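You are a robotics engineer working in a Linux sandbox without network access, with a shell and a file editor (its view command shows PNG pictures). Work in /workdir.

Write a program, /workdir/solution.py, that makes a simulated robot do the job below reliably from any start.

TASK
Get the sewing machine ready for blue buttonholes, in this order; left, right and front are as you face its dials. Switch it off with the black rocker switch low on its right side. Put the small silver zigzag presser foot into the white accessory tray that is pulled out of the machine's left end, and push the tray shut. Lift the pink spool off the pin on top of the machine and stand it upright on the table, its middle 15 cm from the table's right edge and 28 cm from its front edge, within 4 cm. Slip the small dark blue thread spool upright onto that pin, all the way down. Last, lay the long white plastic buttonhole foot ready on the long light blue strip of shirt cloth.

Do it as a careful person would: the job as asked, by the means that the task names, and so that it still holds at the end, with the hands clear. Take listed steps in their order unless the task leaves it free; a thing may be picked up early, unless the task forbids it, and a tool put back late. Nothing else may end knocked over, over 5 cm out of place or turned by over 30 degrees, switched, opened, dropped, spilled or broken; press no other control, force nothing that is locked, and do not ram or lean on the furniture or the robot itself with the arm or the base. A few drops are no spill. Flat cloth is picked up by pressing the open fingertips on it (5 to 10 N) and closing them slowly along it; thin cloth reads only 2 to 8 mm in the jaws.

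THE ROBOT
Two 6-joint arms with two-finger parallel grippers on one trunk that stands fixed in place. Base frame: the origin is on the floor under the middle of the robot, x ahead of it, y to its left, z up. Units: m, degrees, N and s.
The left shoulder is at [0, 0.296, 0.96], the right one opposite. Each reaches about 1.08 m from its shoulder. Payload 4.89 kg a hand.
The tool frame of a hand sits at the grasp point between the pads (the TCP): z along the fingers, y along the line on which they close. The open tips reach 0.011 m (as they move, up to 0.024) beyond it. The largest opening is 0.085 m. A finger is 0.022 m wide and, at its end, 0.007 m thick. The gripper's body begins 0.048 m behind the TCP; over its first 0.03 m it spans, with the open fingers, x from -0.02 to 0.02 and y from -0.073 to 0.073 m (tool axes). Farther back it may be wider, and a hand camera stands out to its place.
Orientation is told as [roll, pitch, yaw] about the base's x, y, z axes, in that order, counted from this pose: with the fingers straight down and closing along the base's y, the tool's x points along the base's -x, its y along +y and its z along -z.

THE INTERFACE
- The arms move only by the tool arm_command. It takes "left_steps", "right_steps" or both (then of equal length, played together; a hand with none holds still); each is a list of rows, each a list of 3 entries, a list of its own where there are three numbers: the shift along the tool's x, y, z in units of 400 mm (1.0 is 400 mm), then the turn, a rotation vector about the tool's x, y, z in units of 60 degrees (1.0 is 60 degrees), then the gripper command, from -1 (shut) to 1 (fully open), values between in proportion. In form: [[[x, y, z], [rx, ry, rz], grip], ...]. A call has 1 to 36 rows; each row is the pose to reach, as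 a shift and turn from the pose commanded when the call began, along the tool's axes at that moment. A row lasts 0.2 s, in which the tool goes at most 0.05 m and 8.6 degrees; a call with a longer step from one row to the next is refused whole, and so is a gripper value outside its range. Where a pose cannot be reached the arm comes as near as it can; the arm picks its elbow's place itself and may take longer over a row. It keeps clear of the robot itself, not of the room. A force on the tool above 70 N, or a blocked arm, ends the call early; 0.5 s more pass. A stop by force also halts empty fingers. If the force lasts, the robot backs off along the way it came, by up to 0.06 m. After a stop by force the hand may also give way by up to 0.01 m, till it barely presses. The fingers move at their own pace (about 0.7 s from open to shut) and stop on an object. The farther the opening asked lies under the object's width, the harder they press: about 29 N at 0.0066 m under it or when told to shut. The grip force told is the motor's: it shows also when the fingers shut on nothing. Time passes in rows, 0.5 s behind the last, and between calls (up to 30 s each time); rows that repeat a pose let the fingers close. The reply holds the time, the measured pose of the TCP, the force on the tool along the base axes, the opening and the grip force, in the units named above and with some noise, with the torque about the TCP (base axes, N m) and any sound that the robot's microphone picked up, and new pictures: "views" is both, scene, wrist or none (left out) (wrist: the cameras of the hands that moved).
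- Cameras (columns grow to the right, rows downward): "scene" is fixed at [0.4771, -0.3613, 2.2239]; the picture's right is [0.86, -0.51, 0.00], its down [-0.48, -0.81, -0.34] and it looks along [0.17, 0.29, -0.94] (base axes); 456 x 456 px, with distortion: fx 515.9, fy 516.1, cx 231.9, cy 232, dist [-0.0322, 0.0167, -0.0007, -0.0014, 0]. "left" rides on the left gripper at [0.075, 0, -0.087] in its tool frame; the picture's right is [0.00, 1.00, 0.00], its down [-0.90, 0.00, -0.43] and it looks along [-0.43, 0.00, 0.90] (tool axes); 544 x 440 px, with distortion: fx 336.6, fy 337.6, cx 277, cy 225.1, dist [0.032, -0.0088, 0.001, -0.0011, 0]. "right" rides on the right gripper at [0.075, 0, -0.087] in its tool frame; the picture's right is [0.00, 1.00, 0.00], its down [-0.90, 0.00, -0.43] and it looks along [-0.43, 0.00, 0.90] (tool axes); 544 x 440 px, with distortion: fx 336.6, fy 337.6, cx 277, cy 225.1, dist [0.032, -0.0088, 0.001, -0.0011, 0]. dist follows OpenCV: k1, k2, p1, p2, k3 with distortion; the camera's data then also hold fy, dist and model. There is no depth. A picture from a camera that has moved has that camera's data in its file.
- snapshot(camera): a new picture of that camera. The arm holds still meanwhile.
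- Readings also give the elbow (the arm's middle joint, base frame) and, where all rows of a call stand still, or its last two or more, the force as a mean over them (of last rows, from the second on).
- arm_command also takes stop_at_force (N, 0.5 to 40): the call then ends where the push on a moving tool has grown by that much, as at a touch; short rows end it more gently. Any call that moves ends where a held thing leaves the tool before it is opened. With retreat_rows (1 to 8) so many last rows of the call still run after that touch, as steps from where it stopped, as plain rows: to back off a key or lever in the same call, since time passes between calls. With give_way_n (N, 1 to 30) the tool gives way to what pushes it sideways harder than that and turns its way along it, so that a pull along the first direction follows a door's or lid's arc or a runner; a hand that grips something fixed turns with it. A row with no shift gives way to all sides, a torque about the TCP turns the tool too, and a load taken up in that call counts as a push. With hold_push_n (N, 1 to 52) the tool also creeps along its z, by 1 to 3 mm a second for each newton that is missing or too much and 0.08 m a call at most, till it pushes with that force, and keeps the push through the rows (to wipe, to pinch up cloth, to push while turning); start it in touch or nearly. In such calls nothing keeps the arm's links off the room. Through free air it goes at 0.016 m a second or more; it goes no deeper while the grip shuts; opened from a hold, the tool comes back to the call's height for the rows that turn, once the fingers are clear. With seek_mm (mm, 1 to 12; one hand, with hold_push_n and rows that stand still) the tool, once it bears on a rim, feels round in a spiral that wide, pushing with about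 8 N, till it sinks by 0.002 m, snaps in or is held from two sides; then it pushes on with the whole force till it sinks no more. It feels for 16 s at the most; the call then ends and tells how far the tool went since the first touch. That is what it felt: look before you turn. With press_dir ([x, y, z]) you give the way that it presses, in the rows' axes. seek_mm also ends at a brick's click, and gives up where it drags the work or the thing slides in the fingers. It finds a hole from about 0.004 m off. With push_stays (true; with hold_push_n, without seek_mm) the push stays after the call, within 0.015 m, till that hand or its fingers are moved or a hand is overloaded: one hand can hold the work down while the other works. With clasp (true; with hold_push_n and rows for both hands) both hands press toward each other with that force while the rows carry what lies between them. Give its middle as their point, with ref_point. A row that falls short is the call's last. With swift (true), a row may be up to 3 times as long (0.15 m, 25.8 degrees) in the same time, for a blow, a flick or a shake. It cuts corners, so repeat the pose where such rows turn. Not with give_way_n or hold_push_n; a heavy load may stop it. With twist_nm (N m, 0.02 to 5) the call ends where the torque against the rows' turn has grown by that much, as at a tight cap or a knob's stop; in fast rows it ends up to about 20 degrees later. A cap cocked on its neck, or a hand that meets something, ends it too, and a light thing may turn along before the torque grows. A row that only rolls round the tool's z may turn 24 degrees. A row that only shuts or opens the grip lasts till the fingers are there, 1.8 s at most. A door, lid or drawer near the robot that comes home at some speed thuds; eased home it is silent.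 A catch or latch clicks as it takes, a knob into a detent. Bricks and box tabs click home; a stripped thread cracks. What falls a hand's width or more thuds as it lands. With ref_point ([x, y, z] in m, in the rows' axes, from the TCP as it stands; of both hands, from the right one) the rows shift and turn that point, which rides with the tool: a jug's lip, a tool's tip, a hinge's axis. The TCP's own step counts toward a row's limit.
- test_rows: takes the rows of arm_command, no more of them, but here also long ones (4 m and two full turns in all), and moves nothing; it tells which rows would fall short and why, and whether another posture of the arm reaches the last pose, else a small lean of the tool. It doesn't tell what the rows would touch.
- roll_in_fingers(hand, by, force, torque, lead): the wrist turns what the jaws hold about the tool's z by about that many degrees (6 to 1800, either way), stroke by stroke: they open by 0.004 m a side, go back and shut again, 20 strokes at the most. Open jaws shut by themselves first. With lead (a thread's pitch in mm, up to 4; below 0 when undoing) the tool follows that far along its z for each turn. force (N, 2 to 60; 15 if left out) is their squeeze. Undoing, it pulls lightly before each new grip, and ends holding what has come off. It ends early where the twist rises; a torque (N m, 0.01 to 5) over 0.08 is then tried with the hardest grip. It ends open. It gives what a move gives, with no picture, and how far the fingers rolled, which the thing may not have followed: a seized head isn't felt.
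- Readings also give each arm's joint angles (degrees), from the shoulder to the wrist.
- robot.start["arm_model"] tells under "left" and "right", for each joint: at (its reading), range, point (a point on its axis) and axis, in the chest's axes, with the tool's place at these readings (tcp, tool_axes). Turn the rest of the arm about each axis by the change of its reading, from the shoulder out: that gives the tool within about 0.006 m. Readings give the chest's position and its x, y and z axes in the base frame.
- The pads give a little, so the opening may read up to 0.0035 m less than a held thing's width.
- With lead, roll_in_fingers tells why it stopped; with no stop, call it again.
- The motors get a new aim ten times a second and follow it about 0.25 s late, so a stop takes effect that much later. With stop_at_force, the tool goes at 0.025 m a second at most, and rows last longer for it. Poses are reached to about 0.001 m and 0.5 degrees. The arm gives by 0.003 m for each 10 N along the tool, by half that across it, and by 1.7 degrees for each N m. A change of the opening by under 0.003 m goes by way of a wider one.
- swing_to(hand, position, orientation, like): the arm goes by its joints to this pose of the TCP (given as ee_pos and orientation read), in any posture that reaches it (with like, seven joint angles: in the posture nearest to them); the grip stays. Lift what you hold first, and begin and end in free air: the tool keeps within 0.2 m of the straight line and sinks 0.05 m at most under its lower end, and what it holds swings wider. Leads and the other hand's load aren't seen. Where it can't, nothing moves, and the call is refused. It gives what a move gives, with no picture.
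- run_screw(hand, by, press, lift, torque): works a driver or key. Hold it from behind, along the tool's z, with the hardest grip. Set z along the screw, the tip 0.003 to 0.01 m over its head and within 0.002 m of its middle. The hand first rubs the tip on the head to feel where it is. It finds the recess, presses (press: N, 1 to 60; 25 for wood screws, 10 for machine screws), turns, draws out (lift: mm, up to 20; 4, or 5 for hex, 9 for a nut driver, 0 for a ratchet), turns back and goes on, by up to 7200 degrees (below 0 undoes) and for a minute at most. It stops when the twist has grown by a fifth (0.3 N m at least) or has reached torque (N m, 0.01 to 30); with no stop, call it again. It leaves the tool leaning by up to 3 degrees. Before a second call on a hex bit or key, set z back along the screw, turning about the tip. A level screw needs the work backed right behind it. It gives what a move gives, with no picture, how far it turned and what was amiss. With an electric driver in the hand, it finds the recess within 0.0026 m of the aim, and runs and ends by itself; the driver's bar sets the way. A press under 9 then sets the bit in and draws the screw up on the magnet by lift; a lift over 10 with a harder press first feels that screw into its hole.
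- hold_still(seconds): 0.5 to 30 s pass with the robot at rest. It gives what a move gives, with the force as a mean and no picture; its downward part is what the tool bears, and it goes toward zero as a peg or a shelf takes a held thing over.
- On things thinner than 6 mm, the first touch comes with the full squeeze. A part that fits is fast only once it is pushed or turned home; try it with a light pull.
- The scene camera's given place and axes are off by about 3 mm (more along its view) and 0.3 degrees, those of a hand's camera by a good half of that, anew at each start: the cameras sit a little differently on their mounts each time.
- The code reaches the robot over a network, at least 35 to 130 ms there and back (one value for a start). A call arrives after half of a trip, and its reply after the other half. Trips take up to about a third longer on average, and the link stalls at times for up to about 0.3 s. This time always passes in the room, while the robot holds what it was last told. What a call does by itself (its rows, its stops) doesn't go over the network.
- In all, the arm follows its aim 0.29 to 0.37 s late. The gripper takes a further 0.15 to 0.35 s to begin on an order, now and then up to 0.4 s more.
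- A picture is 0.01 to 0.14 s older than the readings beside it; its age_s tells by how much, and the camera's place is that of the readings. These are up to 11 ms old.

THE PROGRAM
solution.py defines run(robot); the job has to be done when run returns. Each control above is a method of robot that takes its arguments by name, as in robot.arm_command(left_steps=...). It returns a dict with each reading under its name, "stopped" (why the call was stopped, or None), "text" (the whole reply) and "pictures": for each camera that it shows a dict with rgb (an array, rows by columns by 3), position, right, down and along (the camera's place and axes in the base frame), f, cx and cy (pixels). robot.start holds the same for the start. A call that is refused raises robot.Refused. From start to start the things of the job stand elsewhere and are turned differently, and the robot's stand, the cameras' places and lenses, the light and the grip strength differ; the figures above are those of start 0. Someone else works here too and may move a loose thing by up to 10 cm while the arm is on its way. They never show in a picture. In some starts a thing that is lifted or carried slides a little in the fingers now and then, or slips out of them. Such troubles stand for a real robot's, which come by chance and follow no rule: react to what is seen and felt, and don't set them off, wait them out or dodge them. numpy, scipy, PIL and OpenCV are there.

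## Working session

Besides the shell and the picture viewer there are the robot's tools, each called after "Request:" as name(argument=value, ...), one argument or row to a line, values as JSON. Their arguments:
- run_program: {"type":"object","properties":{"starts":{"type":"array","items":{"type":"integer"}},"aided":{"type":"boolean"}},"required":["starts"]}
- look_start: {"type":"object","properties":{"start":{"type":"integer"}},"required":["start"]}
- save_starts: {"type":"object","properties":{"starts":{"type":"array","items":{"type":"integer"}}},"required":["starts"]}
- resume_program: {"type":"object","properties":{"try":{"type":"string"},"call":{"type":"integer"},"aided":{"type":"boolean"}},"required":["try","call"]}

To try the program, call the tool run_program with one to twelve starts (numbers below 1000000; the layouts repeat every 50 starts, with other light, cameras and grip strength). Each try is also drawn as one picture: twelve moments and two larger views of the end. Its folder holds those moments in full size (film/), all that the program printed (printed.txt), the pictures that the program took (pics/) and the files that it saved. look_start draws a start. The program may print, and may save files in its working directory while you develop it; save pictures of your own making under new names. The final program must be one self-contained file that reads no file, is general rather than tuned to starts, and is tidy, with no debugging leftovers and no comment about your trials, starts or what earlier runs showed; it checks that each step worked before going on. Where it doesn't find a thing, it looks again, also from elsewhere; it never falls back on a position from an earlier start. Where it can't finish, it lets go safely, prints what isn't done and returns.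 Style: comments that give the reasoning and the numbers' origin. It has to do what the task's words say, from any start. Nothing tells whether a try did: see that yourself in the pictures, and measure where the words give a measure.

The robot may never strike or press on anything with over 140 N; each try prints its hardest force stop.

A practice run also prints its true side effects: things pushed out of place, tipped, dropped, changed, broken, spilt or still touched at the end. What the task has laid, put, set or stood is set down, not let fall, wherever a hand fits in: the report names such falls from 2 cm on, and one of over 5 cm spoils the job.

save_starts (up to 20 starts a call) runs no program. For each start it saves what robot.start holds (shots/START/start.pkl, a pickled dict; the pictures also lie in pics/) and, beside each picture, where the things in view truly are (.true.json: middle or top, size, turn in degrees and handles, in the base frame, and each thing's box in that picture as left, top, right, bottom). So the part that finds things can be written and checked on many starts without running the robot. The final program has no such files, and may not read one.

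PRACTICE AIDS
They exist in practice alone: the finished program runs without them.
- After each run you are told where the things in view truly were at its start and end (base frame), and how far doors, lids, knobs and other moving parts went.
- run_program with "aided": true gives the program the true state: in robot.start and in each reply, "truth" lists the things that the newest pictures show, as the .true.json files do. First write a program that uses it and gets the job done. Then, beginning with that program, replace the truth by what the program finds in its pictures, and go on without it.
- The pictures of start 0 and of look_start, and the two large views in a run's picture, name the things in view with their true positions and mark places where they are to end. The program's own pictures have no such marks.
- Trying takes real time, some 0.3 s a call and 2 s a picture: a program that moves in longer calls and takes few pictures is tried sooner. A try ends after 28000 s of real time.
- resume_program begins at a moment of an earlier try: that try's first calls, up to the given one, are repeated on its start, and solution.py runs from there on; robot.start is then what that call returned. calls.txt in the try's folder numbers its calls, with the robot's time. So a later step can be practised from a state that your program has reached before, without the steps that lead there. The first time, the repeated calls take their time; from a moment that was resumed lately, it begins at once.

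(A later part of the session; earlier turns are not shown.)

```bash
cd /workdir; cat src/25_room.py src/30_hand.py
```

```text
# ---------------------------------------------------------------------------------------------
# The workplace
# ---------------------------------------------------------------------------------------------
# The machine's frame has its origin on the floor under the spool pin, x toward the machine's back
# and y to its left. The table's frame lies on the floor under its front right corner, with the
# same directions. So z is the height above the floor in both.

TABLE_Z = 0.76
PIN_SEAT_Z, PIN_TIP_Z = 1.054, 1.114
SWITCH_OFF = vec(-0.046, -0.0765, 0.8115)   # the middle of the rocker's lower half, marked O
TRAY_TRAVEL = 0.1
TRAY_TOP_Z, BIN_FLOOR_Z = 0.845, 0.782
TRAY_SHUT_Y = 0.285                         # the tray's end face
BIN_X, BIN_Y = (-0.062, -0.02), (0.241, 0.335)   # pulled out

SPOOL_RADIUS, SPOOL_HEIGHT = 0.015, 0.054
SPOOL_MIDDLE = SPOOL_HEIGHT / 2 * UP
FLANGE, HOLE_RADIUS = 0.002, 0.0039

MACHINE_BOXES = np.array([
    [-0.085, 0.03, -0.072, 0.222, 0.915, 1.052],        # head
    [-0.085, 0.03, -0.072, 0.205, TABLE_Z, 0.915],      # pillar, needle and presser bar
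    [-0.105, -0.08, -0.055, 0.16, 0.855, 1.035],        # dials
    [-0.089, -0.08, 0.16, 0.215, 0.93, 0.99],           # keys
    [-0.097, 0.03, -0.072, 0.222, TABLE_Z, 0.845],      # bed
    [-0.097, 0.025, 0.2, 0.29, TABLE_Z, 0.78],          # base plate
    [-0.063, 0.023, 0.2, 0.236, TABLE_Z, TRAY_TOP_Z],   # free arm
    [-0.065, 0.02, -0.1, -0.07, 0.955, 1.04],           # hand wheel
    [-0.052, -0.036, -0.04, -0.015, 1.05, 1.075],       # bobbin winder
    [-0.012, 0.06, -0.16, -0.07, 0.4, 0.826],           # leads
    [0.28, 1.0, -2.0, 2.0, 0.0, 3.0],                   # back wall
    [-2.0, 1.0, -2.0, -0.78, 0.0, 3.0],                 # side wall
    [0.03, 0.3, 0.29, 1.5, 1.3, 1.4],                   # shelf
    [0.15, 0.3, 0.42, 0.62, 0.9, 1.3],                  # lamp
    [0.11, 0.3, 0.24, 1.5, TABLE_Z, 0.9],               # thread rack and jars
    [-0.25, 0.3, 0.58, 1.5, TABLE_Z, 0.8],              # other sewing things
])
TRAY_BOXES = np.array([                                 # pulled out
    [-0.092, -0.0625, 0.221, 0.385, TABLE_Z, TRAY_TOP_Z],   # front cover
    [-0.092, 0.018, 0.335, 0.389, TABLE_Z, TRAY_TOP_Z],     # end cap with its grip
    [-0.02, -0.016, 0.236, 0.34, TABLE_Z, 0.806],           # the bin's back wall
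])
PIN_BOX = np.array([[-0.015, 0.015, -0.015, 0.015, PIN_SEAT_Z, PIN_TIP_Z]])
TABLE_BOX = np.array([[-0.56, 0.28, -0.08, 1.6, 0.65, TABLE_Z]])
ROBOT_BOXES = np.array([[-0.15, 0.17, -0.56, 0.56, 0.0, 0.8], [-0.15, 0.02, -0.05, 0.05, 0.8, 2.0]])   # plate, mast
BASE = level_pose(0, 0, 0, 0)


class Room:
    """What the arms have to keep clear of."""

    def __init__(self):
        self.machine = None   # the frames, once they are found
        self.table = None
        self.tray_out = TRAY_TRAVEL
        self.things = {}      # balls (x, y, z, radius) round the loose things, by name

    def boxes(self, ignore=()):
        tray = TRAY_BOXES + (self.tray_out - TRAY_TRAVEL) * vec(0, 0, 1, 1, 0, 0)
        return np.vstack([MACHINE_BOXES] + [box for name, box in (("tray", tray), ("pin", PIN_BOX)) if name not in ignore])

    def gap(self, pads, rest, ignore=()):
        """The least gap between the balls and the room. The pads may come down to the table."""
        if self.machine is None:
            return 1.0
        balls = np.vstack([pads, rest])
        gaps = [box_gaps(balls, self.boxes(ignore), self.machine).min(), box_gaps(rest, TABLE_BOX, self.machine).min(initial=1)]
        gaps += [ball_gaps(balls, thing).min() for name, thing in self.things.items() if name not in ignore]
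        return min(gaps)

    def in_sight(self, eye, points):
        """Which of the points the machine does not hide from `eye`."""
        eye = self.machine.local(eye)
        rays = self.machine.local(points) - eye
        rays[rays == 0] = 1e-9
        clear = np.ones(points.shape[:-1], bool)
        for box in self.boxes():
            low, high = (box[0::2] - eye) / rays, (box[1::2] - eye) / rays
            clear &= np.minimum(low, high).max(axis=-1).clip(min=0) > np.maximum(low, high).min(axis=-1).clip(max=1)
        return clear


# ---------------------------------------------------------------------------------------------
# Moving a hand
# ---------------------------------------------------------------------------------------------

MAX_ROWS, MAX_TURN = 36, 140      # for one call; the turn stays well under a half one
ROW_SHIFT, ROW_TURN = 0.04, 7.0   # a little under the 0.05 m and 8.6 degrees that a row may have
FEEL_SHIFT = 0.0015               # a stop acts 0.3 s late: rows this short overshoot by about 2 mm
TRAVEL_GAP = 0.025
NO_LOAD = np.zeros((0, 4))
CRUISE_Z = TABLE_Z + SPOOL_HEIGHT + 0.006   # nothing loose on the table is taller

# The hand camera in the tool's frame, as the robot's data give it.
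CAMERA_MOUNT = Pose(vec(0.075, 0, -0.0875), turn("y", -25.55) @ turn("z", 90))


def between(a, b, share):
    return Pose(a.p + share * (b.p - a.p), spin(share * rotation_vector(b.R @ a.R.T)) @ a.R)


def angle_between(a, b):
    return np.linalg.norm(rotation_vector(b.R @ a.R.T))


def rows_between(a, b):
    return max(np.linalg.norm(b.p - a.p) / ROW_SHIFT, angle_between(a, b) / ROW_TURN)


def eased(length):
    """Shares of a way that is `length` full rows long, with a gentle start and end."""
    count = math.ceil(length) + (2 if length > 1.5 else 1)
    speed = np.minimum(np.minimum(np.arange(count) + 0.7, np.arange(count)[::-1] + 0.7), 2.0)
    return np.cumsum(speed) / speed.sum()


def hide_fingers(picture, opening):
    """Each finger shows as its pad and, below that in the picture, its links."""
    tip, half = tip_length(opening), opening / 2
    pad = [(x, half + y, tip + z) for x in (-0.012, 0.012)
           for y, z in ((-0.0005, 0.0005), (0.007, 0.0005), (-0.0005, -0.039), (0.012, -0.025), (0.018, -0.039))]
    links = [(x, half + y, tip + z) for x in (-0.015, 0.02)
             for y, z in ((0.001, -0.039), (0.031, -0.044), (0.05, -0.075), (0, -0.075))]
    for part, side in itertools.product((pad, links), (np.eye(3), MIRROR)):
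        picture.hide(part @ side, CAMERA_MOUNT @ picture.mount_error)


class Hand:
    def __init__(self, robot, side, room):
        self.robot, self.side, self.room = robot, side, room
        self.arm = Arm(robot.start, side)
        self.other = None
        self.grip = 1.0
        self.holding = None            # the name of what it holds,
        self.held = None               # that thing's frame in the tool's,
        self.load = NO_LOAD            # and balls round it
        self.clicked = False           # whether a click was heard in the last move
        self.mount_error = None
        self.open_view = self.developed(robot.start, WIDEST)   # tells what the open fingers hide
        self.read(robot.start)
        self.aim = self.pose           # the pose last commanded, from which the next rows count

    def read(self, reply):
        turned = Rotation.from_euler("xyz", reply[self.side + "_orientation"], degrees=True)
        self.pose = Pose(np.array(reply[self.side + "_ee_pos"], float), turned.as_matrix() @ FINGERS_DOWN)
        self.angles = np.delete(np.array(reply[self.side + "_joint angles"], float), 2)
        self.opening = reply[self.side + "_opening"]
        self.force = np.array(reply[self.side + "_contact_force"], float)

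    def hold(self, name, held=None):
        self.holding, self.held = name, held
        self.load = thing_balls(name, held) if name else NO_LOAD

    # ----- what is free -----

    def balls(self, angles, opening):
        """The balls of the pads (with the load), of the rest of the hand and of the links."""
        pose, links = self.arm.chain(angles)
        pads, rest = gripper_balls(opening)
        pads = np.vstack([pads, self.load])
        return np.c_[pose(pads[:, :3]), pads[:, 3]], np.c_[pose(rest[:, :3]), rest[:, 3]], links

    def gap_at(self, angles, opening=None, ignore=(), cruising=False):
        pads, rest, links = self.balls(angles, self.opening if opening is None else opening)
        balls = np.vstack([pads, rest, links])
        # The upper arm (the links' first five balls) is always near the robot's own plate.
        gaps = [self.room.gap(pads, np.vstack([rest, links]), ignore),
                box_gaps(np.vstack([pads, rest, links[5:]]), ROBOT_BOXES, BASE).min(),
                ball_gaps(np.vstack([pads, rest]), links[:10]).min()]
        if "other arm" not in ignore:
            gaps.append(ball_gaps(balls, np.vstack(self.other.balls(self.other.angles, WIDEST))).min() - 0.02)
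        if cruising:
            gaps.append(np.min(balls[:, 2] - balls[:, 3]) - CRUISE_Z + TRAVEL_GAP)
        return min(gaps)

    def gap(self, poses, opening=None, ignore=()):
        """The least gap over these poses; -1 if one is out of reach."""
        joints = [self.arm.joints(pose) for pose in poses]
        if any(j is None for j in joints) or np.abs(np.diff(joints, axis=0)).max(initial=0) > 90:
            return -1.0
        return min(self.gap_at(j, opening, ignore) for j in joints)

    def effort(self, pose):
        """How far the joints have to turn to get there."""
        return np.abs((self.arm.joints(pose) - self.angles) * [2, 2, 1.5, 1, 1, 0.5]).sum()

    # ----- moves -----

    def rows(self, poses):
        rows, last = [], np.zeros(3)
        for pose in poses:
            turned = rotation_vector(self.aim.R.T @ pose.R)
            # Past half a turn the rotation vector has to grow on, not jump to the opposite way round.
            last = turned - 360 * unit(turned) if np.linalg.norm(turned - last) > 180 else turned
            rows.append([(self.aim.local(pose.p) / 0.4).tolist(), (last / 60).tolist(), self.grip])
        return {self.side + "_steps": rows}

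    def play(self, poses, **options):
        """Go through the poses, one a row. Gives why the robot stopped early, or None."""
        self.clicked = False
        while poses:
            count = min([MAX_ROWS] + [k + 1 for k, pose in enumerate(poses) if angle_between(self.aim, pose) > MAX_TURN])
            part, poses = poses[:count], poses[count:]
            reply = self.robot.arm_command(**self.rows(part), **options)
            self.read(reply)
            short = np.linalg.norm(self.pose.p - part[-1].p) > 0.012
            stopped = reply["stopped"] or ("short of its aim" if short else None)
            # The tool rests up to 2 mm off its aim, differently each time. So the aim is reckoned on
            # and only drawn a little toward the reading, unless a stop has changed it.
            self.aim = between(part[-1], self.pose, 1 if stopped else 0.25)
            self.clicked |= "heard: click" in reply["text"]
            lost = "left the tool" in (stopped or "")
            if self.holding and (lost or self.opening < 0.002):
                name = self.holding
                self.hold(None)
                raise Slipped(name, self.pose.p)
            if lost:   # late news of a slip that the opening has told already: go on from the nearest row
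                poses = part[np.argmin([rows_between(self.aim, pose) for pose in part]):] + poses
            elif stopped:
                return stopped
        return None

    def free_move(self, poses):
        stopped = self.play(poses)
        if stopped or np.linalg.norm(self.force) > 20:
            raise Trouble(f"the {self.side} arm met something ({stopped or 'it feels a push'})")

    def line(self, target):
        """Go straight to a pose through free air."""
        self.free_move([between(self.aim, target, share) for share in eased(rows_between(self.aim, target))])

    def settle(self, target, within):
        """Go to a pose and take out what is left of the error. The next move keeps the correction."""
        self.line(target)
        for _ in range(4):
            self.aim = between(self.aim, self.pose, 0.7)
            if np.linalg.norm(target.p - self.pose.p) < within:
                break
            self.line(target)

    def feel(self, target, force, row_shift=FEEL_SHIFT):
        """Go slowly toward a pose. Tells whether a touch of this force ended the move."""
        count = max(2, math.ceil(np.linalg.norm(target.p - self.aim.p) / row_shift))
        stopped = self.play([between(self.aim, target, (k + 1) / count) for k in range(count)], stop_at_force=force)
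        if stopped and "as much as was asked" not in stopped:
            raise Trouble(f"the {self.side} arm met something ({stopped})")
        return stopped is not None

    def seek_down(self):
        """Bear down lightly, feel round for a hole and sink into it."""
        self.play([self.aim] * 3, hold_push_n=4, seek_mm=5, press_dir=(self.aim.R.T @ -UP).tolist())
        self.aim = self.pose

    def open_to(self, opening):
        grip = float(np.clip(2 * opening / WIDEST - 1, -1, 1))
        if grip != self.grip:
            self.grip = grip
            if self.play([self.aim]):   # a stop halts the fingers on their way
                self.play([self.aim])

    def let_go(self, opening):
        self.hold(None)
        self.open_to(opening)

    def route(self, goal):
        """Joint angles from here to `goal` between which straight joint moves are free."""
        here = self.arm.joints(self.aim, spare=0)
        here = self.angles if here is None else here
        there = self.arm.joints(goal)
        if there is None:
            raise Unreachable(f"the {self.side} arm cannot reach there")
        ends = [self.gap_at(j, cruising=True) for j in (here, there)]

        def free(a, b):
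            for j in np.linspace(a, b, math.ceil(np.abs(b - a).max() / 2.5) + 2):
                # Close to a tight end the way can only be as wide as it is there.
                need = min([TRAVEL_GAP] + [gap - 0.003 + 0.0005 * np.abs(j - end).max()
                                           for gap, end in zip(ends, (here, there))])
                if self.gap_at(j, cruising=True) < need:
                    return False
            return True

        def lifted(pose, other):
            """Stations over a pose: straight up, drawn toward the robot, or level with the other end."""
            home = unit((self.arm.shoulder @ self.arm.mirror - pose.p) * [1, 1, 0])
            shifts = [up * UP + back * home for back in (0, 0.1, 0.2) for up in (0, 0.05, 0.12, 0.22) if up or back]
            shifts += [(other.p[2] - pose.p[2] + up) * UP for up in (0, 0.05) if other.p[2] > pose.p[2]]
            return [j for j in (self.arm.joints(pose.shifted(s)) for s in shifts) if j is not None]

        outs = [here] + [j for j in lifted(self.pose, goal) if free(here, j)]
        ins = [there] + [j for j in lifted(goal, self.pose) if free(j, there)]
        ways = sorted((np.array([here, a, b, there]) for a in outs for b in ins),
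                      key=lambda way: np.linalg.norm(np.diff(way, axis=0), axis=1).sum())
        for way in ways:
            if free(way[1], way[2]):
                return way
        raise Unreachable(f"no free way for the {self.side} arm")

    def travel(self, goal):
        """Go to a pose by a free way. It is laid out in joint angles, so that no joint meets its limit."""
        way = self.route(goal)
        fine = np.vstack([np.linspace(a, b, math.ceil(np.abs(b - a).max()) + 1, endpoint=False)
                          for a, b in zip(way, way[1:])] + [way[-1]])
        poses = [self.arm.chain(j)[0] for j in fine]
        rows = np.cumsum([0] + [max(rows_between(a, b), np.abs(step).max() / 9, 1e-9)
                                for a, b, step in zip(poses, poses[1:], np.diff(fine, axis=0))])
        at = eased(rows[-1]) * rows[-1]
        poses = [self.arm.chain(j)[0] for j in np.column_stack([np.interp(at, rows, c) for c in fine.T])]
        if "fall short" in self.robot.test_rows(**self.rows(poses[::math.ceil(len(poses) / MAX_ROWS)]))["text"]:
            raise Unreachable(f"the {self.side} arm cannot follow the way")
        self.free_move(poses)

    def carry_low(self, goals):
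        """Go to one of the goals, and give it. If there is a free way close over the table, straight
        or with one bend, take that: what slips from so low comes to no harm."""
        bends = [np.zeros(3)] + [r * heading(a) for r in (0.05, 0.1) for a in range(0, 360, 45)]
        need = min(0.012, self.gap([self.aim]) - 0.002)
        for bend, goal, early in itertools.product(bends, goals, (0.5, 0.0, 1.0)):
            turned = (self.arm.joints(goal) - self.angles) @ vec(1, 0, 0, 0, 0, -1) * np.linalg.det(self.arm.mirror)
            middle = Pose((self.aim.p + goal.p) / 2 + bend, turn("z", early * turned) @ self.aim.R)
            way = [between(a, b, share) for a, b in ((self.aim, middle), (middle, goal)) for share in np.linspace(0, 1, 15)]
            if all(self.gap(pair) > need for pair in zip(way, way[1:])):
                self.line(middle)
                self.line(goal)
                return goal
        self.line(self.aim.raised(CRUISE_Z - TABLE_Z))
        self.travel(goals[0].raised(CRUISE_Z - TABLE_Z))
        self.line(goals[0])
        return goals[0]

    def park(self):
        """Wait high up, in front of the own shoulder and turned a little outward."""
        for pan in (-20, -8, 5):
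            angles = vec(pan, -20, 95, 75, 90, pan)
            if self.gap_at(angles, ignore=("other arm",)) > 0.05:
                break
        if np.abs(angles - self.angles).max() > 3:
            self.travel(self.arm.chain(angles)[0])

    # ----- the camera -----

    def developed(self, reply, opening):
        picture = Picture(reply["pictures"][self.side], self.mount_error)
        hide_fingers(picture, opening)
        return picture

    def picture(self):
        """A new picture. The first that shows the open fingers clearly also tells how the camera sits."""
        reply = self.robot.snapshot(camera=self.side)
        if self.mount_error is None and self.opening > WIDEST - 0.002:
            self.mount_error = find_mount_error(Picture(reply["pictures"][self.side]))
        return self.developed(reply, self.opening)

    def viewpoint(self, points, distance, toward):
        """A free pose that shows the points, above the fingers in the picture if it can be, from
        about the direction `toward`."""
        options = []
        for tilt, azimuth, roll, off in itertools.product(range(-20, 81, 10), range(-90, 91, 15), (0, 180), (14, 22)):
            axes = tool_axes(tilt, azimuth, roll)
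            sight = turn("y", -off)[:, 2]
            error = math.degrees(math.acos(np.clip(-axes @ sight @ toward, -1, 1)))
            pose = putting(CAMERA_MOUNT.p + distance * sight, points.mean(axis=0), axes)
            if error < 30 and self.arm.joints(pose, spare=0.015) is not None:
                camera = pose @ CAMERA_MOUNT
                shown = self.open_view.shows(points, camera) & self.room.in_sight(camera.p, points)
                # A degree off the direction weighs as much as 15 degrees of joint travel or 1 % hidden.
                options.append((15 * error + self.effort(pose) - 1500 * shown.mean(), len(options), pose))
        for _, _, pose in sorted(options):
            if self.gap_at(self.arm.joints(pose), WIDEST, cruising=True) > TRAVEL_GAP:
                return pose
        raise Unreachable(f"the {self.side} hand finds no place to look from")

    def look(self, points, distance, toward=UP):
        self.open_to(WIDEST)
        self.travel(self.viewpoint(np.reshape(points, (-1, 3)), distance, toward))
        return self.picture()
```

```bash
cd /workdir; sed -n 1,380p src/50_job.py
```

```text
# ---------------------------------------------------------------------------------------------
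# The job
# ---------------------------------------------------------------------------------------------

TRIES = 6                      # for each step
HOVER = 0.07                   # the last look at a foot is taken from this far above the grip
TOUCH = 2.5                    # N, about four times the force reading's noise
PINK_PLACE = vec(0.28, 0.15, TABLE_Z)   # in the table's frame, as the task gives it

# A foot is taken from straight above, across its width: (width, places along it that are free of
# tabs with the best first, where its middle is to lie along the tool's x). The zigzag foot is to
# stick out to the camera's side, so that the hand stays clear of the tray's high front cover.
FOOT_GRIPS = {ZIGZAG: (0.016, [0.0], 0.005), BUTTONHOLE: (0.0208, [0.011, 0.025, 0.04, -0.0425], 0.0)}
FOOT_PLAY = 0.014              # the fingers open by this much more than a foot's width
SPOOL_WIDTH, SPOOL_PLAY = 0.028, 0.018   # the opening on the thread; this much more leaves 8 mm beside each flange
SPOOL_OPENING = SPOOL_WIDTH + SPOOL_PLAY
SPOOL_TILTS = (52, 56, 60)
FALLEN_TILTS = (58, 64, 70, 75)   # flatter than that, the hand's body would meet the table
SEARCH_PLACES = ((0.27, 0.3), (0.27, 0.12), (0.1, 0.2), (0.15, 0.45), (0.38, 0.48), (0.58, 0.5), (0.2, 0.7))


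def spool_grip(spool, azimuth, tilt):
    """A spool is taken above its middle with slanted fingers. The steeper they are, the better they
    clear what lies on the table; from a tilt of 50 degrees on, the camera sees both the top and the
    lower end of the spool, and the flatter they are, the farther the arm reaches at the pin."""
    return putting(vec(0, 0, 0.01), spool.p + 0.036 * UP, tool_axes(tilt, azimuth, 180))


def before(grip):
    """Where the hand waits above a spool's grip."""
    return grip.raised(0.06).backed(0.03)


def over_table(grip, width):
    """The grip, drawn back as far as it takes for the pads to stay 1.5 mm over the table."""
    pads = np.vstack([gripper_balls(opening)[0] for opening in (width, width + SPOOL_PLAY)])
    low = np.min(grip(pads[:, :3])[:, 2] - 1.4 * pads[:, 3]) - TABLE_Z - 0.0015   # their corners stand out of the balls
    return grip.backed(min(low, 0) / grip.R[2, 2])


def lean(frame):
    return math.degrees(math.acos(np.clip(frame.R[2, 2], -1, 1)))


def upright(hand, place, share=1.0):
    """The tool pose that brings the held spool's underside to `place` and takes its lean out."""
    spool = hand.pose @ hand.held
    axis = unit(np.cross(spool.R[:, 2], UP) + 1e-12)
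    return putting(hand.held.p, place, spin(share * lean(spool) * axis) @ hand.pose.R)


def ring(middle, radius):
    return middle + rim(radius, 0, range(0, 360, 30))[:, 0]


def distance(a, b):
    return np.linalg.norm((a - b)[:2])


def best(options, score, least=-math.inf):
    """The option with the highest score, if that is over `least`; else None."""
    scores = [score(option) for option in options]
    return options[np.argmax(scores)] if len(scores) and max(scores) > least else None


class Job:
    def __init__(self, robot):
        self.room = Room()
        self.left, self.right = Hand(robot, "left", self.room), Hand(robot, "right", self.room)
        self.left.other, self.right.other = self.right, self.left
        self.on_table = {ZIGZAG, BUTTONHOLE, BLUE, CLOTH}
        self.seen = {}          # the frames of loose things, where they were last seen
        self.empty_tray = None  # what look_at_tray gave before the zigzag foot was fetched
        self.spool_hand = None  # the hand that serves the pin,
        self.spool_tilt = None  # and the tilt of its fingers there

    def use(self, hand):
        hand.other.park()
        return hand

    # ----- looking -----

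    def note(self, picture):
        """Take down where the picture shows the loose things, and give these."""
        things = TableView(picture, self.room, self.on_table).things
        for name, frame in things.items():
            self.place(name, frame)
        return things

    def place(self, name, frame):
        self.seen[name] = frame
        if name != CLOTH:
            self.room.things[name] = thing_balls(name, frame)

    def find(self, hand, name):
        """Look for a thing where it was last seen, and then all over the table, with either hand."""
        reach, far = (0.13, 0.42) if name == CLOTH else (0.07, 0.3)
        places = [self.seen[name].p] if name in self.seen else []
        places += [self.room.table([x, y, TABLE_Z]) for x, y in SEARCH_PLACES]
        # A spool's thread shows only in a slanted view, and the lamp's glare moves with the view.
        slants = [unit(vec(-0.5, 0, 1)), UP] if name in THREAD_RADIUS else [UP, unit(vec(-0.5, 0, 1))]
        for place, slant in [(places[0], slant) for slant in slants] + [(p, s) for s in slants for p in places[1:]]:
            for looker in (hand, hand.other):
                try:
                    things = self.note(self.use(looker).look(ring(place, reach), far, self.room.machine.R @ slant))
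                except Unreachable:
                    continue
                if name in things:
                    self.use(hand)
                    return things[name]
                break
        raise Trouble(f"the {name} is nowhere to be seen on the table")

    def survey(self):
        """Find the machine, the table's edges and what lies about."""
        room, pictures = self.room, []
        # Nothing is known yet, so the hands stay at their start height, far over the table.
        for azimuth in (0, 30, -30):
            for hand, y in ((self.left, 0.28), (self.right, -0.24)):
                hand.travel(Pose(vec(0.45, y, 1.28), tool_axes(35, azimuth)))
                pictures.append(hand.picture())
            room.machine = find_machine(pictures[-2:])
            if room.machine is not None:
                break
        else:
            raise Trouble("the sewing machine is nowhere to be seen")
        hand = self.use(self.right)
        close = hand.look(room.machine(PANEL_EDGES[::6, 0]), 0.38, room.machine.R @ unit(vec(-1, 0, 1)))
        room.machine = fit_machine([close], room.machine, [8, 5, 3, 2]) or room.machine
        pictures = []
        corner = room.machine(grid(np.linspace(-0.55, -0.15, 5), np.linspace(-0.11, 0.25, 5), TABLE_Z))
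        for far, slant in ((0.5, (0, -0.2)), (0.46, (0.1, 0.25)), (0.56, (-0.2, 0)), (0.42, (0.2, -0.3))):
            pictures.append(hand.look(corner, far, room.machine.R @ unit(vec(*slant, 1))))
            room.table = find_table(pictures, room.machine) if len(pictures) > 1 else None
            if room.table is not None:
                break
        else:
            raise Trouble("the table's edges are not to be seen")
        for picture in pictures:
            self.note(picture)

    # ----- the switch -----

    def switch_off(self):
        """Press the rocker's O with one corner of the shut fingers, which leaves the I half free."""
        hand, machine = self.use(self.right), self.room.machine
        corner, inward = vec(-FINGER_HALF_WIDTH, FINGER_THICKNESS, tip_length(0)), machine.R[:, 1]
        press = best([putting(corner, machine(SWITCH_OFF), machine.R @ tool_axes(45, azimuth)) for azimuth in (50, 60, 70)],
                     lambda pose: min(0.004, hand.gap([pose.backed(0.05), pose.backed(0.012)], 0)), 0)
        if press is None:
            raise Trouble("the switch is out of reach")
        hand.open_to(WIDEST)
        hand.travel(press.backed(0.08))
        rocker = find_rocker(hand.picture(), machine)
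        if rocker is None:
            rocker = find_rocker(hand.look(machine(SWITCH_OFF - [0, 0.03, 0]), 0.2, machine.R @ unit(vec(-1, -1, 0.7))), machine)
            hand.travel(press.backed(0.08))
        if rocker is None:
            raise Trouble("the switch is not to be seen")
        mark, on = rocker
        if on:
            press = putting(corner, mark - 0.001 * machine.R[:, 0] - 0.003 * UP, press.R)   # low, for leverage
            hand.open_to(0)
            hand.settle(press.shifted(-0.012 * inward), 0.0012)
            hand.feel(press.shifted(0.008 * inward), 8, 0.001)   # it rocks over at about 4 N, after 3 mm
            clicked = hand.clicked
            hand.line(press.shifted(-0.02 * inward))
            hand.line(press.backed(0.08))
            hand.open_to(WIDEST)
            rocker = find_rocker(hand.picture(), machine)
            if rocker[1] if rocker else not clicked:
                raise Trouble("the switch has not rocked over")

    # ----- the feet -----

    def foot_grip(self, hand, name, foot):
        """The best free pose for taking a foot, with the open tips on the table; or None."""
        width, places, offset = FOOT_GRIPS[name]
        tips = vec(offset, 0, tip_length(width + FOOT_PLAY))
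        options = [(putting(tips, foot([along, 0, 0]), tool_axes(0, foot.yaw + flip)), rank)
                   for rank, along in enumerate(places) for flip in (0, 180)]

        def score(option):
            pose, rank = option
            gap = min(hand.gap([pose, pose.raised(0.035)], width + FOOT_PLAY, (name, "other arm")),
                      hand.gap([pose.raised(HOVER)], WIDEST, (name, "other arm")))
            return -1 if gap < 0.002 else 1 + min(gap, 0.008) - 0.001 * rank - 1e-6 * hand.effort(pose)

        option = best(options, score, 0)
        return option and option[0]

    def drag_clear(self, hand, name, foot):
        """Draw a foot out with a fingertip on its back, to where there is room for the hand."""
        width, places, _ = FOOT_GRIPS[name]
        spot = foot([0.025 if name == BUTTONHOLE else 0, 0, 0.006])
        presses = [putting(vec(0.008, 0, tip_length(0)), spot, tool_axes(20, azimuth)) for azimuth in (0, -30, 30, -60, 60)]
        for length, azimuth in itertools.product((0.03, 0.05, 0.08), (180, 150, -150, 120, -120, 90, -90, 60, -60, 0)):
            shift = length * self.room.machine.R @ heading(azimuth)
            way = [share * shift for share in np.linspace(0, 1, round(length / 0.005) + 1)]
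            gaps = [self.room.gap(foot_balls(foot.shifted(step), name), NO_LOAD, (name,)) for step in way]
            if min(gaps) < min(gaps[0] - 0.001, 0.005) or gaps[-1] < 0.02 or not self.foot_grip(hand, name, foot.shifted(shift)):
                continue
            press = best(presses, lambda pose: min(0.01, hand.gap([pose.backed(0.09), pose, pose.shifted(shift)], 0, (name,))), 0.002)
            if press is not None:
                break
        else:
            raise Trouble(f"there is no room to take the {name}")
        hand.travel(press.backed(0.09))
        seen = self.note(hand.picture()).get(name)
        if seen is None or distance(seen.p, foot.p) > 0.004:
            return
        hand.open_to(0)
        hand.line(press.raised(0.01))
        hand.feel(press.raised(-0.008), TOUCH, 0.001)
        pressed = hand.aim.raised(-0.001)   # the arm's give makes about 3 N of this millimetre
        hand.free_move([pressed.shifted(step) for step in way])
        hand.line(hand.aim.backed(0.09))
        self.place(name, foot.shifted(shift))

    def take_foot(self, hand, name):
        """Grip a foot, with the tips on the table."""
        width, foot = FOOT_GRIPS[name][0], None
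        for _ in range(2 * TRIES):
            foot = foot or self.find(hand, name)
            grip = self.foot_grip(hand, name, foot)
            if grip is None:
                self.drag_clear(hand, name, foot)
                foot = None
                continue
            # It may have been moved meanwhile: go on only if it is seen again from right above it.
            hand.travel(grip.raised(HOVER))
            foot = self.note(hand.picture()).get(name)
            aimed, grip = grip, foot and self.foot_grip(hand, name, foot)
            if grip and distance(grip.p, aimed.p) < 0.015 and angle_between(grip, aimed) < 20:
                break
        else:
            raise Trouble(f"the {name} is not where it was seen")
        hand.open_to(width + FOOT_PLAY)
        hand.settle(grip.raised(0.015), 0.0012)
        if not hand.feel(grip.raised(-0.008), TOUCH) or hand.pose.p[2] > grip.p[2] + 0.003:
            raise Trouble(f"the fingertips did not come down beside the {name}")
        # The tips stay on the table, as the zigzag foot's sole is only 2 mm thick. A light grip
        # first lets the foot turn into line.
        hand.open_to(width - 0.004)
        hand.open_to(0)
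        if not 0.4 * width < hand.opening < width + 0.003:
            raise Trouble(f"the fingers missed the {name}")
        hand.hold(name, grip.inverse() @ foot)
        self.room.things.pop(name)

    def lay_foot(self, hand, end):
        """From close above it, bring the tool down to `end` and leave the held foot there."""
        name, foot = hand.holding, end @ hand.held
        hand.feel(end.raised(-0.008), TOUCH)
        if hand.pose.p[2] > end.p[2] + 0.004:   # one end hangs down: let the table turn it level
            hand.feel(end.raised(-0.008), 2 * TOUCH)
        hand.line(hand.aim.raised(0.001))
        hand.let_go(FOOT_GRIPS[name][0] + FOOT_PLAY)
        hand.line(end.raised(HOVER))
        self.place(name, foot)

    def look_at_tray(self):
        """A picture from above the tray, the place it was taken from, and where it shows the tray's end."""
        hand, machine = self.use(self.left), self.room.machine
        end = TRAY_SHUT_Y + self.room.tray_out
        points = machine(grid(np.linspace(-0.08, 0.02, 4), np.linspace(max(end - 0.12, 0.25), end + 0.02, 5), TRAY_TOP_Z + 0.003))
        for far, slant in ((0.19, (0, 0)), (0.25, (-0.15, 0.1)), (0.3, (-0.3, 0.2))):
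            picture = hand.look(points, far, machine.R @ unit(vec(*slant, 1)))
            tray = find_tray(picture, machine)
            if tray is not None:
                self.room.tray_out = tray[1]
                return picture, hand.aim, machine.shifted(machine.R @ vec(tray[0], tray[1] - TRAY_TRAVEL, 0))
        raise Trouble("the tray is not to be seen")

    def stow_zigzag_foot(self):
        hand = self.use(self.left)
        if self.empty_tray is None:
            self.empty_tray = self.look_at_tray()
        elif self.foot_in_tray():
            return
        if self.room.tray_out < TRAY_TRAVEL - 0.015:
            raise Trouble("the tray is not pulled out")
        tray = self.empty_tray[2]
        self.take_foot(hand, ZIGZAG)
        held = hand.held
        hand.line(hand.aim.raised(HOVER))
        # The hand fits only between the machine's head and the tray's end cap, closing along the tray
        # and nearly upright; it leans back as little as the reach asks for.
        over, down = TRAY_TOP_Z + 0.02, BIN_FLOOR_Z + 0.02

        def at(x, tilt, z):
            return putting(held.p, tray([x, 0.303, z]), tray.R @ tool_axes(tilt, 0))

        def score(option):
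            gap = hand.gap([at(*option, z) for z in (over, TRAY_TOP_Z - 0.02, down + 0.003)], hand.opening + 0.005)
            return min(gap, 0.002) - 1e-5 * option[1] - 0.01 * abs(option[0] - np.mean(BIN_X))

        option = best(list(itertools.product((-0.043, -0.041, -0.039, -0.037), range(0, 19, 3))), score, -0.005)
        if option is None:
            raise Trouble("the tray is out of reach")
        hand.travel(at(*option, over))
        hand.settle(at(*option, over), 0.001)
        hand.feel(at(*option, BIN_FLOOR_Z - 0.003), 3, 0.002)
        if hand.pose(held.p)[2] > down + 0.004:
            raise Trouble("the zigzag foot did not go down into the tray")
        hand.line(hand.aim.raised(0.001))
        hand.let_go(hand.opening + 0.006)
        hand.line(at(*option, over))
        if not self.foot_in_tray():
            raise Trouble("the zigzag foot does not show in the tray")

    def foot_in_tray(self):
        empty, viewpoint, tray = self.empty_tray
        self.left.travel(viewpoint)
        self.left.open_to(WIDEST)
        # The foot covers 5 cm2, of which some may be hidden or as grey as the bin.
        if bin_change(empty, self.left.picture(), tray) > 1e-4:
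            self.on_table.discard(ZIGZAG)
        return ZIGZAG not in self.on_table

    def shut_tray(self):
        """Push the middle of the end cap, below its grip, with one corner of the shut fingers."""
        hand, machine = self.use(self.left), self.room.machine
        corner, end = vec(-FINGER_HALF_WIDTH, -FINGER_THICKNESS, tip_length(0)), TRAY_SHUT_Y + self.room.tray_out

        def at(azimuth, y):
            return putting(corner, machine([-0.035, y, 0.81]), machine.R @ tool_axes(45, azimuth))

        azimuth = best((-80, -65, -50, -35), lambda a: min(0.01, hand.gap(
            [at(a, end + 0.025).raised(0.06), at(a, end + 0.025), at(a, TRAY_SHUT_Y)], 0, ("tray",))), 0)
        if azimuth is None:
            raise Trouble("the tray's end is out of reach")
        hand.open_to(0)
        hand.travel(at(azimuth, end + 0.025).raised(0.06))
        hand.line(at(azimuth, end + 0.025))
        hand.feel(at(azimuth, TRAY_SHUT_Y - 0.009), 15, 0.004)   # it slides at a few newtons
        self.room.tray_out = machine.local(hand.pose(corner))[1] - TRAY_SHUT_Y
        hand.line(at(azimuth, TRAY_SHUT_Y + self.room.tray_out + 0.05))
        self.look_at_tray()
        if self.room.tray_out > 0.003:
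            raise Trouble("the tray has not gone all the way in")

    def lay_buttonhole_foot(self):
        foot, cloth = (self.seen.get(name) or self.find(self.use(self.left), name) for name in (BUTTONHOLE, CLOTH))
        hand = self.use(max((self.left, self.right), key=lambda hand: (
            hand.gap([Pose(cloth.p + 0.02 * UP, FINGERS_DOWN)], ignore=("other arm",)) > 0,
            self.foot_grip(hand, BUTTONHOLE, foot) is not None, -distance(hand.arm.shoulder @ hand.arm.mirror, foot.p))))
        self.find(hand, CLOTH)
        self.take_foot(hand, BUTTONHOLE)
        hand.line(hand.aim.raised(0.018))
        cloth = self.seen[CLOTH]
        # With its guide the foot reaches from -72 to 54 mm, so its own middle goes 9 mm past the strip's.
        ends = [cloth @ level_pose(0, 0, 0.002, flip) @ level_pose(0.009, 0, 0, 0) @ hand.held.inverse() for flip in (0, 180)]
        ends = sorted((end for end in ends if hand.gap([end, end.raised(HOVER)], ignore=("other arm",)) > 0), key=hand.effort)
        if not ends:
            raise Trouble("the strip of cloth is out of reach")
        self.lay_foot(hand, hand.carry_low([end.raised(0.018) for end in ends]).raised(-0.018))
        cloth, foot = self.find(hand, CLOTH), self.find(hand, BUTTONHOLE)
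        if np.any(np.abs(cloth.local(foot_balls(foot, BUTTONHOLE)[:, :3])[:, :2]) > CLOTH_SIZE / 2 - 0.008):
            raise Trouble("the buttonhole foot is not wholly on the strip")

    # ----- the spools -----

    def pin_grip(self):
        """The hand for the spools, and its grip on a spool that sits on the pin."""
        seat = self.room.machine.raised(PIN_SEAT_Z)

        def score(option):
            hand, azimuth, tilt = option
            grip = spool_grip(seat, azimuth, tilt)
            gap = hand.gap([grip, grip.raised(0.07), before(grip)], WIDEST, ("pin", "other arm"))
            if gap < 0.002:
                return -1
            # Keep the elbow bent and the roll off its limit, so that there is room for corrections.
            angles = hand.arm.joints(grip.raised(0.07))
            return (1000 * min(gap, 0.01) + min(angles[2], 50) / 5 + min(175 - abs(angles[5]), 15) / 3
                    + 5 * (angles[4] < 90) + 4 * (hand is self.right) + (60 - tilt) / 2)

        option = best(list(itertools.product((self.right, self.left), range(-90, 91, 5), SPOOL_TILTS)), score, 0)
        if option is None:
```

```bash
cd /workdir; sed -n 380,729p src/50_job.py; cat e8.py
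```

```text
        if option is None:
            raise Trouble("the pin is out of reach")
        self.spool_hand, azimuth, self.spool_tilt = option
        return self.use(self.spool_hand), spool_grip(seat, azimuth, self.spool_tilt)

    def table_grips(self, hand, name, spool, tilt):
        """The free grips on a spool that stands on the table, each with a score."""
        grips = []
        for azimuth in range(-130, 131, 10):
            grip = spool_grip(spool, azimuth, tilt)
            gap = hand.gap([grip, grip.raised(0.05), before(grip)], SPOOL_OPENING, (name, "other arm"))
            if gap > 0.003:   # a millimetre of room weighs as much as 20 degrees of joint travel
                grips.append((min(gap, 0.012) - 5e-5 * hand.effort(before(grip)), grip))
        return grips

    def shut_on_spool(self, hand, name, held, width=SPOOL_WIDTH):
        hand.open_to(0)
        if abs(hand.opening - width) > 0.005:
            raise Trouble(f"the fingers missed the {name}")
        hand.hold(name, held)
        self.room.things.pop(name, None)

    def grip_spool(self, hand, name, spool, grip):
        """Come down round the spool and shut the fingers, if it is still there then."""
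        hand.open_to(SPOOL_OPENING)
        hand.line(grip.raised(0.045))
        touched = hand.feel(grip, TOUCH, 0.005)
        there = None if touched else seek_flange(hand.picture(), spool, 0.005)
        if there is None:
            raise Trouble(f"the {name} is not between the fingers")
        hand.settle(grip.shifted((there.p - spool.p) * [1, 1, 0]), 0.0012)
        self.shut_on_spool(hand, name, grip.inverse() @ spool)

    def take_spool(self, hand, name, spool=None):
        """Lift a spool off the table."""
        for _ in range(2 * TRIES):
            spool = spool or self.find(hand, name)
            if lean(spool) > 45:
                spool = self.stand_up(name, spool)
                self.use(hand)
            grips = self.table_grips(hand, name, spool, self.spool_tilt)
            if not grips:
                self.shift_spool(name, spool)
                spool = None
                continue
            grip = max(grips, key=lambda option: option[0])[1]
            # It may have been moved meanwhile: go on only if it is seen again from right above it.
            hand.open_to(WIDEST)
            hand.travel(before(grip))
            aimed, spool = spool, self.note(hand.picture()).get(name)
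            if spool and distance(spool.p, aimed.p) < 0.006 and lean(spool) < 45:
                break
        else:
            raise Trouble(f"the {name} is not where it was seen")
        self.grip_spool(hand, name, spool, grip.shifted(spool.p - aimed.p))
        hand.line(hand.aim.raised(HOVER))

    def measure_held(self, hand):
        """See how the spool sits in the fingers now. Tells whether that could be made out."""
        for _ in range(2):
            spool = fit_held_spool(hand.picture(), hand.pose @ hand.held, hand.holding)
            if spool is not None:
                hand.hold(hand.holding, hand.pose.inverse() @ spool)
                return True
            hand.line(hand.aim.raised(0.01).backed(0.01))   # another background
        return False

    def room_at(self, place):
        return self.room.gap(spool_balls(level_pose(*place, 0)), NO_LOAD)

    def spare_places(self, near):
        """Places on the bare table between the cloth and the machine where the hand that serves the pin
        can take a spool; the roomy and near ones first."""
        places = self.room.table(grid(np.arange(0.17, 0.32, 0.035), np.arange(0.08, 0.45, 0.04), TABLE_Z)).reshape(-1, 3)
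        for place in sorted(places, key=lambda place: 0.1 * distance(place, near) - min(self.room_at(place), 0.07)):
            if len(self.table_grips(self.spool_hand, None, level_pose(*place, 0), self.spool_tilt)) > 2:
                yield place

    def standing_place(self, hand):
        """Where the held spool is to be stood, and the grip there. The pink goes to its own place if it can."""
        name, goal = hand.holding, self.room.table(PINK_PLACE)
        tilt = float(np.clip(180 - lean(hand.held), SPOOL_TILTS[0], FALLEN_TILTS[-1]))

        def merit(place):
            return min(0.045, self.room_at(place)) - 0.6 * distance(place, goal)

        # Of the 4 cm that the task allows, up to 2.4 serve to leave room round the other things.
        round_goal = sorted([goal] + [place for r in (0.008, 0.016, 0.024) for place in ring(goal, r)], key=merit, reverse=True)
        groups = [round_goal[:9], round_goal[9:]] if name == PINK else []
        for group in itertools.chain(groups, ([place] for place in self.spare_places(hand.pose.p))):
            options = [(score + 0.3 * merit(place), place, grip) for place in group if self.room_at(place) > 0.002
                       for score, grip in self.table_grips(hand, name, level_pose(*place, 0), tilt)]
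            if options:
                return max(options, key=lambda option: option[0])[1:]
        raise Trouble(f"there is no room to stand the {name}")

    def stand_spool(self, hand):
        """Stand the held spool on the table, and give its frame as it is seen afterwards."""
        name = hand.holding
        place, grip = self.standing_place(hand)
        hand.travel(grip.raised(HOVER))
        self.measure_held(hand)
        ends = (upright(hand, place, share) for share in (1, 0.7, 0.4, 0))
        end = next((end for end in ends if hand.gap([end, before(end)], SPOOL_OPENING) > 0.002), grip)
        hand.line(end.raised(0.012))
        if not hand.feel(end.raised(-0.016), TOUCH):
            raise Trouble(f"the {name} did not meet the table")
        hand.let_go(SPOOL_OPENING)
        hand.line(before(hand.aim))
        hand.open_to(WIDEST)
        self.on_table.add(name)
        self.place(name, level_pose(*place, 0))
        return self.note(hand.picture()).get(name) or self.find(hand, name)

    def grip_from_above(self, name, spool, grips, width):
        """Take a spool with the hand and the grip that have most room. Gives the hand, or None if none is free."""
        opening = width + SPOOL_PLAY

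        def score(option):
            hand, (rank, grip) = option
            gap = hand.gap([grip, grip.backed(0.04), grip.backed(0.08)], opening, (name, "other arm"))
            return -1 if gap < 0.002 else 1 + min(gap, 0.008) - 0.0005 * rank - 1e-6 * hand.effort(grip)

        option = best(list(itertools.product((self.left, self.right), grips)), score, 0)
        if option is None:
            return None
        hand, grip = self.use(option[0]), option[1][1]
        hand.open_to(WIDEST)
        hand.travel(grip.backed(0.08))
        picture = hand.picture()
        seen = fit_lying_spool(picture, spool, name) if lean(spool) > 45 else seek_flange(picture, spool, 0.005)
        shift = seen and (seen(SPOOL_MIDDLE) - spool(SPOOL_MIDDLE)) * [1, 1, 0]
        if seen is None or np.linalg.norm(shift) > 0.008 or abs(seen.R[:, 2] @ spool.R[:, 2]) < 0.97:
            raise Trouble(f"the {name} is not where it was seen")
        hand.open_to(opening)
        hand.line(grip.shifted(shift).backed(0.045))
        if hand.feel(grip.shifted(shift), TOUCH, 0.004):
            raise Trouble(f"the fingers did not come down round the {name}")
        self.shut_on_spool(hand, name, grip.inverse() @ spool, width)
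        return hand

    def label_up(self, name, spool):
        """A lying spool's frame with its z toward the end that bears the label, which is its top."""
        for end in sorted((spool, end_for_end(spool)), key=lambda end: end.R[0, 2]):   # the one facing the robot first
            for hand in (self.left, self.right) if end.R[1, 2] > 0 else (self.right, self.left):
                try:
                    picture = self.use(hand).look(end(ring(SPOOL_HEIGHT * UP, SPOOL_RADIUS)), 0.19, unit(end.R[:, 2] + UP))
                except Unreachable:
                    continue
                contrast = label_contrast(picture, end)
                if contrast is not None:
                    return end if contrast > 0.12 else end_for_end(end)
        return spool

    def stand_up(self, name, spool):
        """Stand a spool that has fallen over. The hand takes it slanted along its axis, the way it would
        take it if the table were a wall."""
        for _ in range(2):
            spool = self.label_up(name, spool)
            # The fingertips stay 2 mm over the table, or pass over a foot that lies alongside.
            grips = [(rank + 4 * (up > 0.005), (spool @ spool_grip(BASE, 0, tilt)).raised(up))
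                     for rank, tilt in enumerate(FALLEN_TILTS) for up in (0.0045, 0.011)]
            hand = self.grip_from_above(name, spool, grips, SPOOL_WIDTH)
            if hand is not None:
                hand.line(hand.aim.raised(HOVER))
                return self.stand_spool(hand)
            spool = self.shift_spool(name, spool)
        raise Trouble(f"there is no room to stand the {name} up")

    def shift_spool(self, name, spool):
        """Take a spool from above, as it stands or lies, to where there is room round it."""
        if lean(spool) < 45:
            point, choices = spool.p + 0.04 * UP, [(range(0, 360, 20), SPOOL_WIDTH, [0])]
        else:   # across it, where need be off its middle, or else by its ends
            along = azimuth_of(spool.R[:, 2])
            point, choices = spool(SPOOL_MIDDLE), [((along, along + 180), SPOOL_WIDTH, [0, -0.015, 0.015]),
                                                   ((along - 90, along + 90), SPOOL_HEIGHT, [0, -0.006, 0.006])]
        for azimuths, width, offsets in choices:
            grips = [((abs(tilt) + abs(cant)) / 10 + 200 * abs(off),
                      over_table(putting(vec(0, 0, 0.012), point + off * heading(azimuth), tool_axes(tilt, azimuth) @ turn("x", cant)), width))
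                     for azimuth, off, tilt, cant in itertools.product(azimuths, offsets, (0, -15, 15, -35, 35), (0, -12, 12))]
            hand = self.grip_from_above(name, spool, grips, width)
            if hand is not None:
                break
        else:
            raise Trouble(f"there is no room to take the {name}")
        hand.line(hand.aim.raised(0.018))
        self.lay_aside(hand)
        return self.find(hand, name)

    def lay_aside(self, hand):
        """Set a spool that is held from above down on a spare place; a lying one with its top toward the robot."""
        name, spool = hand.holding, hand.aim @ hand.held
        height, turned = (SPOOL_RADIUS, 180 - azimuth_of(spool.R[:, 2])) if lean(spool) > 45 else (SPOOL_HEIGHT / 2, 0)
        for place, off in ((place, off) for place in self.spare_places(spool.p) for off in (0, 45, -45, 90, -90, 180)):
            end = putting(hand.held(SPOOL_MIDDLE), place + height * UP, turn("z", turned + off) @ hand.aim.R)
            if hand.gap([end, end.backed(0.08)], hand.opening + SPOOL_PLAY) > 0.005:
                break
        else:
            raise Trouble(f"there is no room to set the {name} down")
        hand.carry_low([end.raised(0.018)])
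        hand.feel(end.raised(-0.012), TOUCH)
        spool = hand.pose @ hand.held
        hand.let_go(hand.opening + SPOOL_PLAY)
        hand.line(hand.aim.backed(0.08))
        self.place(name, spool)

    def spool_on_pin(self, hand, grip):
        """The name and frame of the spool that shows on the pin, looking from above its grip."""
        hand.open_to(WIDEST)
        hand.travel(before(grip))
        for pose in (before(grip), before(grip).backed(0.03)):
            hand.line(pose)
            picture = hand.picture()
            spool = seek_flange(picture, self.room.machine.raised(PIN_SEAT_Z), 0.005)
            name = spool and spool_name(picture, spool)
            if name:
                return name, spool
        return None, None

    def stand_pink_spool(self):
        hand, grip = self.pin_grip()
        name, spool = self.spool_on_pin(hand, grip)
        if name == PINK:
            self.grip_spool(hand, PINK, spool, grip.shifted((spool.p - self.room.machine.p) * [1, 1, 0]))
            # Slowly and straight up, till it is 7 mm clear of the pin.
            if hand.feel(hand.aim.raised(PIN_TIP_Z - PIN_SEAT_Z + 0.007), 10, 0.005):
                raise Trouble("the pink spool sticks on the pin")
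            self.correct_pink_spool(self.stand_spool(hand))
        else:
            self.correct_pink_spool()

    def correct_pink_spool(self, spool=None):
        """See that the pink spool stands on its place, and stand it there if it does not."""
        def placed():
            return lean(spool) < 45 and distance(spool.p, self.room.table(PINK_PLACE)) < 0.032

        hand = self.pin_grip()[0]
        self.on_table.add(PINK)
        spool = spool or self.find(hand, PINK)
        if lean(spool) > 45:
            spool = self.stand_up(PINK, spool)
        if not placed():
            self.take_spool(self.use(hand), PINK, spool)
            spool = self.stand_spool(hand)
        if not placed():
            raise Trouble("the pink spool does not stand on its place")

    def mount_blue_spool(self):
        hand, grip = self.pin_grip()
        name, spool = self.spool_on_pin(hand, grip)
        if name is None:
            self.take_spool(hand, BLUE)
            hand.travel(grip.raised(PIN_TIP_Z - PIN_SEAT_Z + 0.009))
            self.slip_on(hand)
            name, spool = self.spool_on_pin(hand, grip)
        if name != BLUE or spool.p[2] > PIN_SEAT_Z + 0.004:
            raise Trouble("the blue spool is not all the way down on the pin")
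        self.on_table.remove(BLUE)

    def slip_on(self, hand):
        """The hole has only 1.4 mm of play round the pin, and the spool can shift in the fingers. So it
        is measured there before each try, and the last millimetres are found by touch."""
        length = PIN_TIP_Z - PIN_SEAT_Z
        for _ in range(3):
            if not self.measure_held(hand):
                raise Trouble("the blue spool is not to be made out in the fingers")
            over = upright(hand, self.room.machine([0, 0, PIN_TIP_Z + 0.005]))
            if hand.gap([over, over.raised(-length)], ignore=("pin",)) < -0.005:
                raise Trouble("the blue spool has turned too far in the fingers")
            hand.settle(over, 0.001)
            if hand.feel(over.raised(-0.017), TOUCH, 0.001):
                hand.seek_down()
            if hand.pose(hand.held.p)[2] < PIN_TIP_Z - 0.007:
                break
            hand.line(over)
        else:
            raise Trouble("the blue spool does not find the pin")
        for force in (4, 8):   # rubbing on the pin may end the first push early
            above = hand.pose(hand.held.p)[2] - PIN_SEAT_Z
            if above > 0.002:
                hand.feel(hand.aim.raised(-above - 0.007), force, 0.002)
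        hand.let_go(SPOOL_OPENING)
        hand.line(before(hand.aim))

    # ----- when a step fails -----

    def rise(self, hand):
        """Take a hand that is among things up into free air."""
        if hand.gap_at(hand.angles, cruising=True) < TRAVEL_GAP:
            if not hand.holding and hand.grip == -1 and hand.opening > 0.002:
                hand.open_to(hand.opening + 0.008)
            hand.line(best([hand.aim.raised(up).backed(back) for up, back in ((0.07, 0), (0.05, 0.04), (0, 0.07), (0.03, 0))],
                           lambda pose: hand.gap([pose], ignore=("pin",))))

    def put_down(self, hand):
        name = hand.holding
        if name in BODY:   # back to where it lay
            end = self.seen[name] @ hand.held.inverse()
            hand.travel(end.raised(HOVER))
            self.lay_foot(hand, end)
        elif hand.held.R[0, 2] > 0.3 and hand.held.R[2, 2] < 0:   # its top is toward the camera, as in spool_grip
            self.stand_spool(hand)
        else:
            self.lay_aside(hand)

    def back_off(self):
        for hand in (self.left, self.right):
            self.rise(hand)
            if hand.holding:
                self.put_down(hand)

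    def attempt(self, step):
        """Carry out a step. Each try begins with free hands and a new look at how things stand."""
        for number in range(TRIES):
            try:
                if number:
                    self.back_off()
                return step()
            except Trouble as trouble:
                print(f"Trouble: {trouble}.")
                if isinstance(trouble, Slipped):   # the search for it begins under where it fell
                    self.seen[trouble.name] = level_pose(*trouble.place[:2], TABLE_Z, 0)
                if number == TRIES - 1:
                    raise


def run(robot):
    job = Job(robot)
    steps = [(job.survey, "finding the machine and the table"),
             (job.switch_off, "switching the machine off"),
             (job.stow_zigzag_foot, "putting the zigzag foot into the tray"),
             (job.shut_tray, "shutting the tray"),
             (job.stand_pink_spool, "standing the pink spool on the table"),
             (job.mount_blue_spool, "slipping the blue spool onto the pin"),
             (job.lay_buttonhole_foot, "laying the buttonhole foot on the strip"),
             (job.correct_pink_spool, "seeing that the pink spool still stands on its place")]
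    try:
        while steps:
            job.attempt(steps[0][0])
            steps.pop(0)
    except (Trouble, robot.Refused) as trouble:
        print(f"Stopped: {trouble}. Not done: {'; '.join(what for _, what in steps)}.")
    else:
        print("All steps are done.")
    for move in (job.back_off, job.left.park, job.right.park):
        try:
            job.attempt(move)
        except (Trouble, robot.Refused) as trouble:
            print(f"A hand is not clear: {trouble}.")
def topple(j,h,rng):
    """practice only: lay the held spool down at a random place and direction"""
    name=h.holding
    for _ in range(300):
        mid=level_pose(*j.room.table([rng.uniform(.15,.37),rng.uniform(.08,.42),TABLE_Z]),rng.uniform(0,360))
        end=(lying(mid)@h.held.inverse()).raised(.012)
        if j.room.gap(spool_balls(lying(mid)),NO_LOAD)>.003 and h.gap([end,end.raised(.08)],.05)>.003:
            try: h.travel(end.raised(.08))
            except Unreachable: continue
            h.line(end); h.let_go(.05); h.line(end.raised(.08)); j.seen[name]=mid; print(' TOPPLED',name,mid.p.round(3),round(mid.yaw)); return
    raise Trouble('no place to topple')
def run(robot):
    r=Spy(robot); j=Job(r); j.survey(); rng=np.random.default_rng(int(j.room.machine.p[0]*1e5))
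    h,g=j.pin_grip()
    def tilts(): r.snapshot(camera='scene'); print('tilts',[t['tilt'] for t in r.now if t['name']=='thread spool'])
    _,spool=j.spool_on_pin(h,g)
    j.grip_spool(h,PINK,spool,g.shifted((spool.p-j.room.machine.p)*[1,1,0])); h.feel(h.aim.raised(.067),10,.005)
    for k in range(2):
        if k: j.attempt(lambda:j.take_spool(j.use(h),PINK))
        topple(j,h,rng); j.attempt(j.correct_pink_spool); tilts()
    for k in range(3):
        j.attempt(lambda:j.take_spool(j.use(h),BLUE)); tilts(); topple(j,h,rng)
    j.attempt(j.mount_blue_spool); tilts()
```

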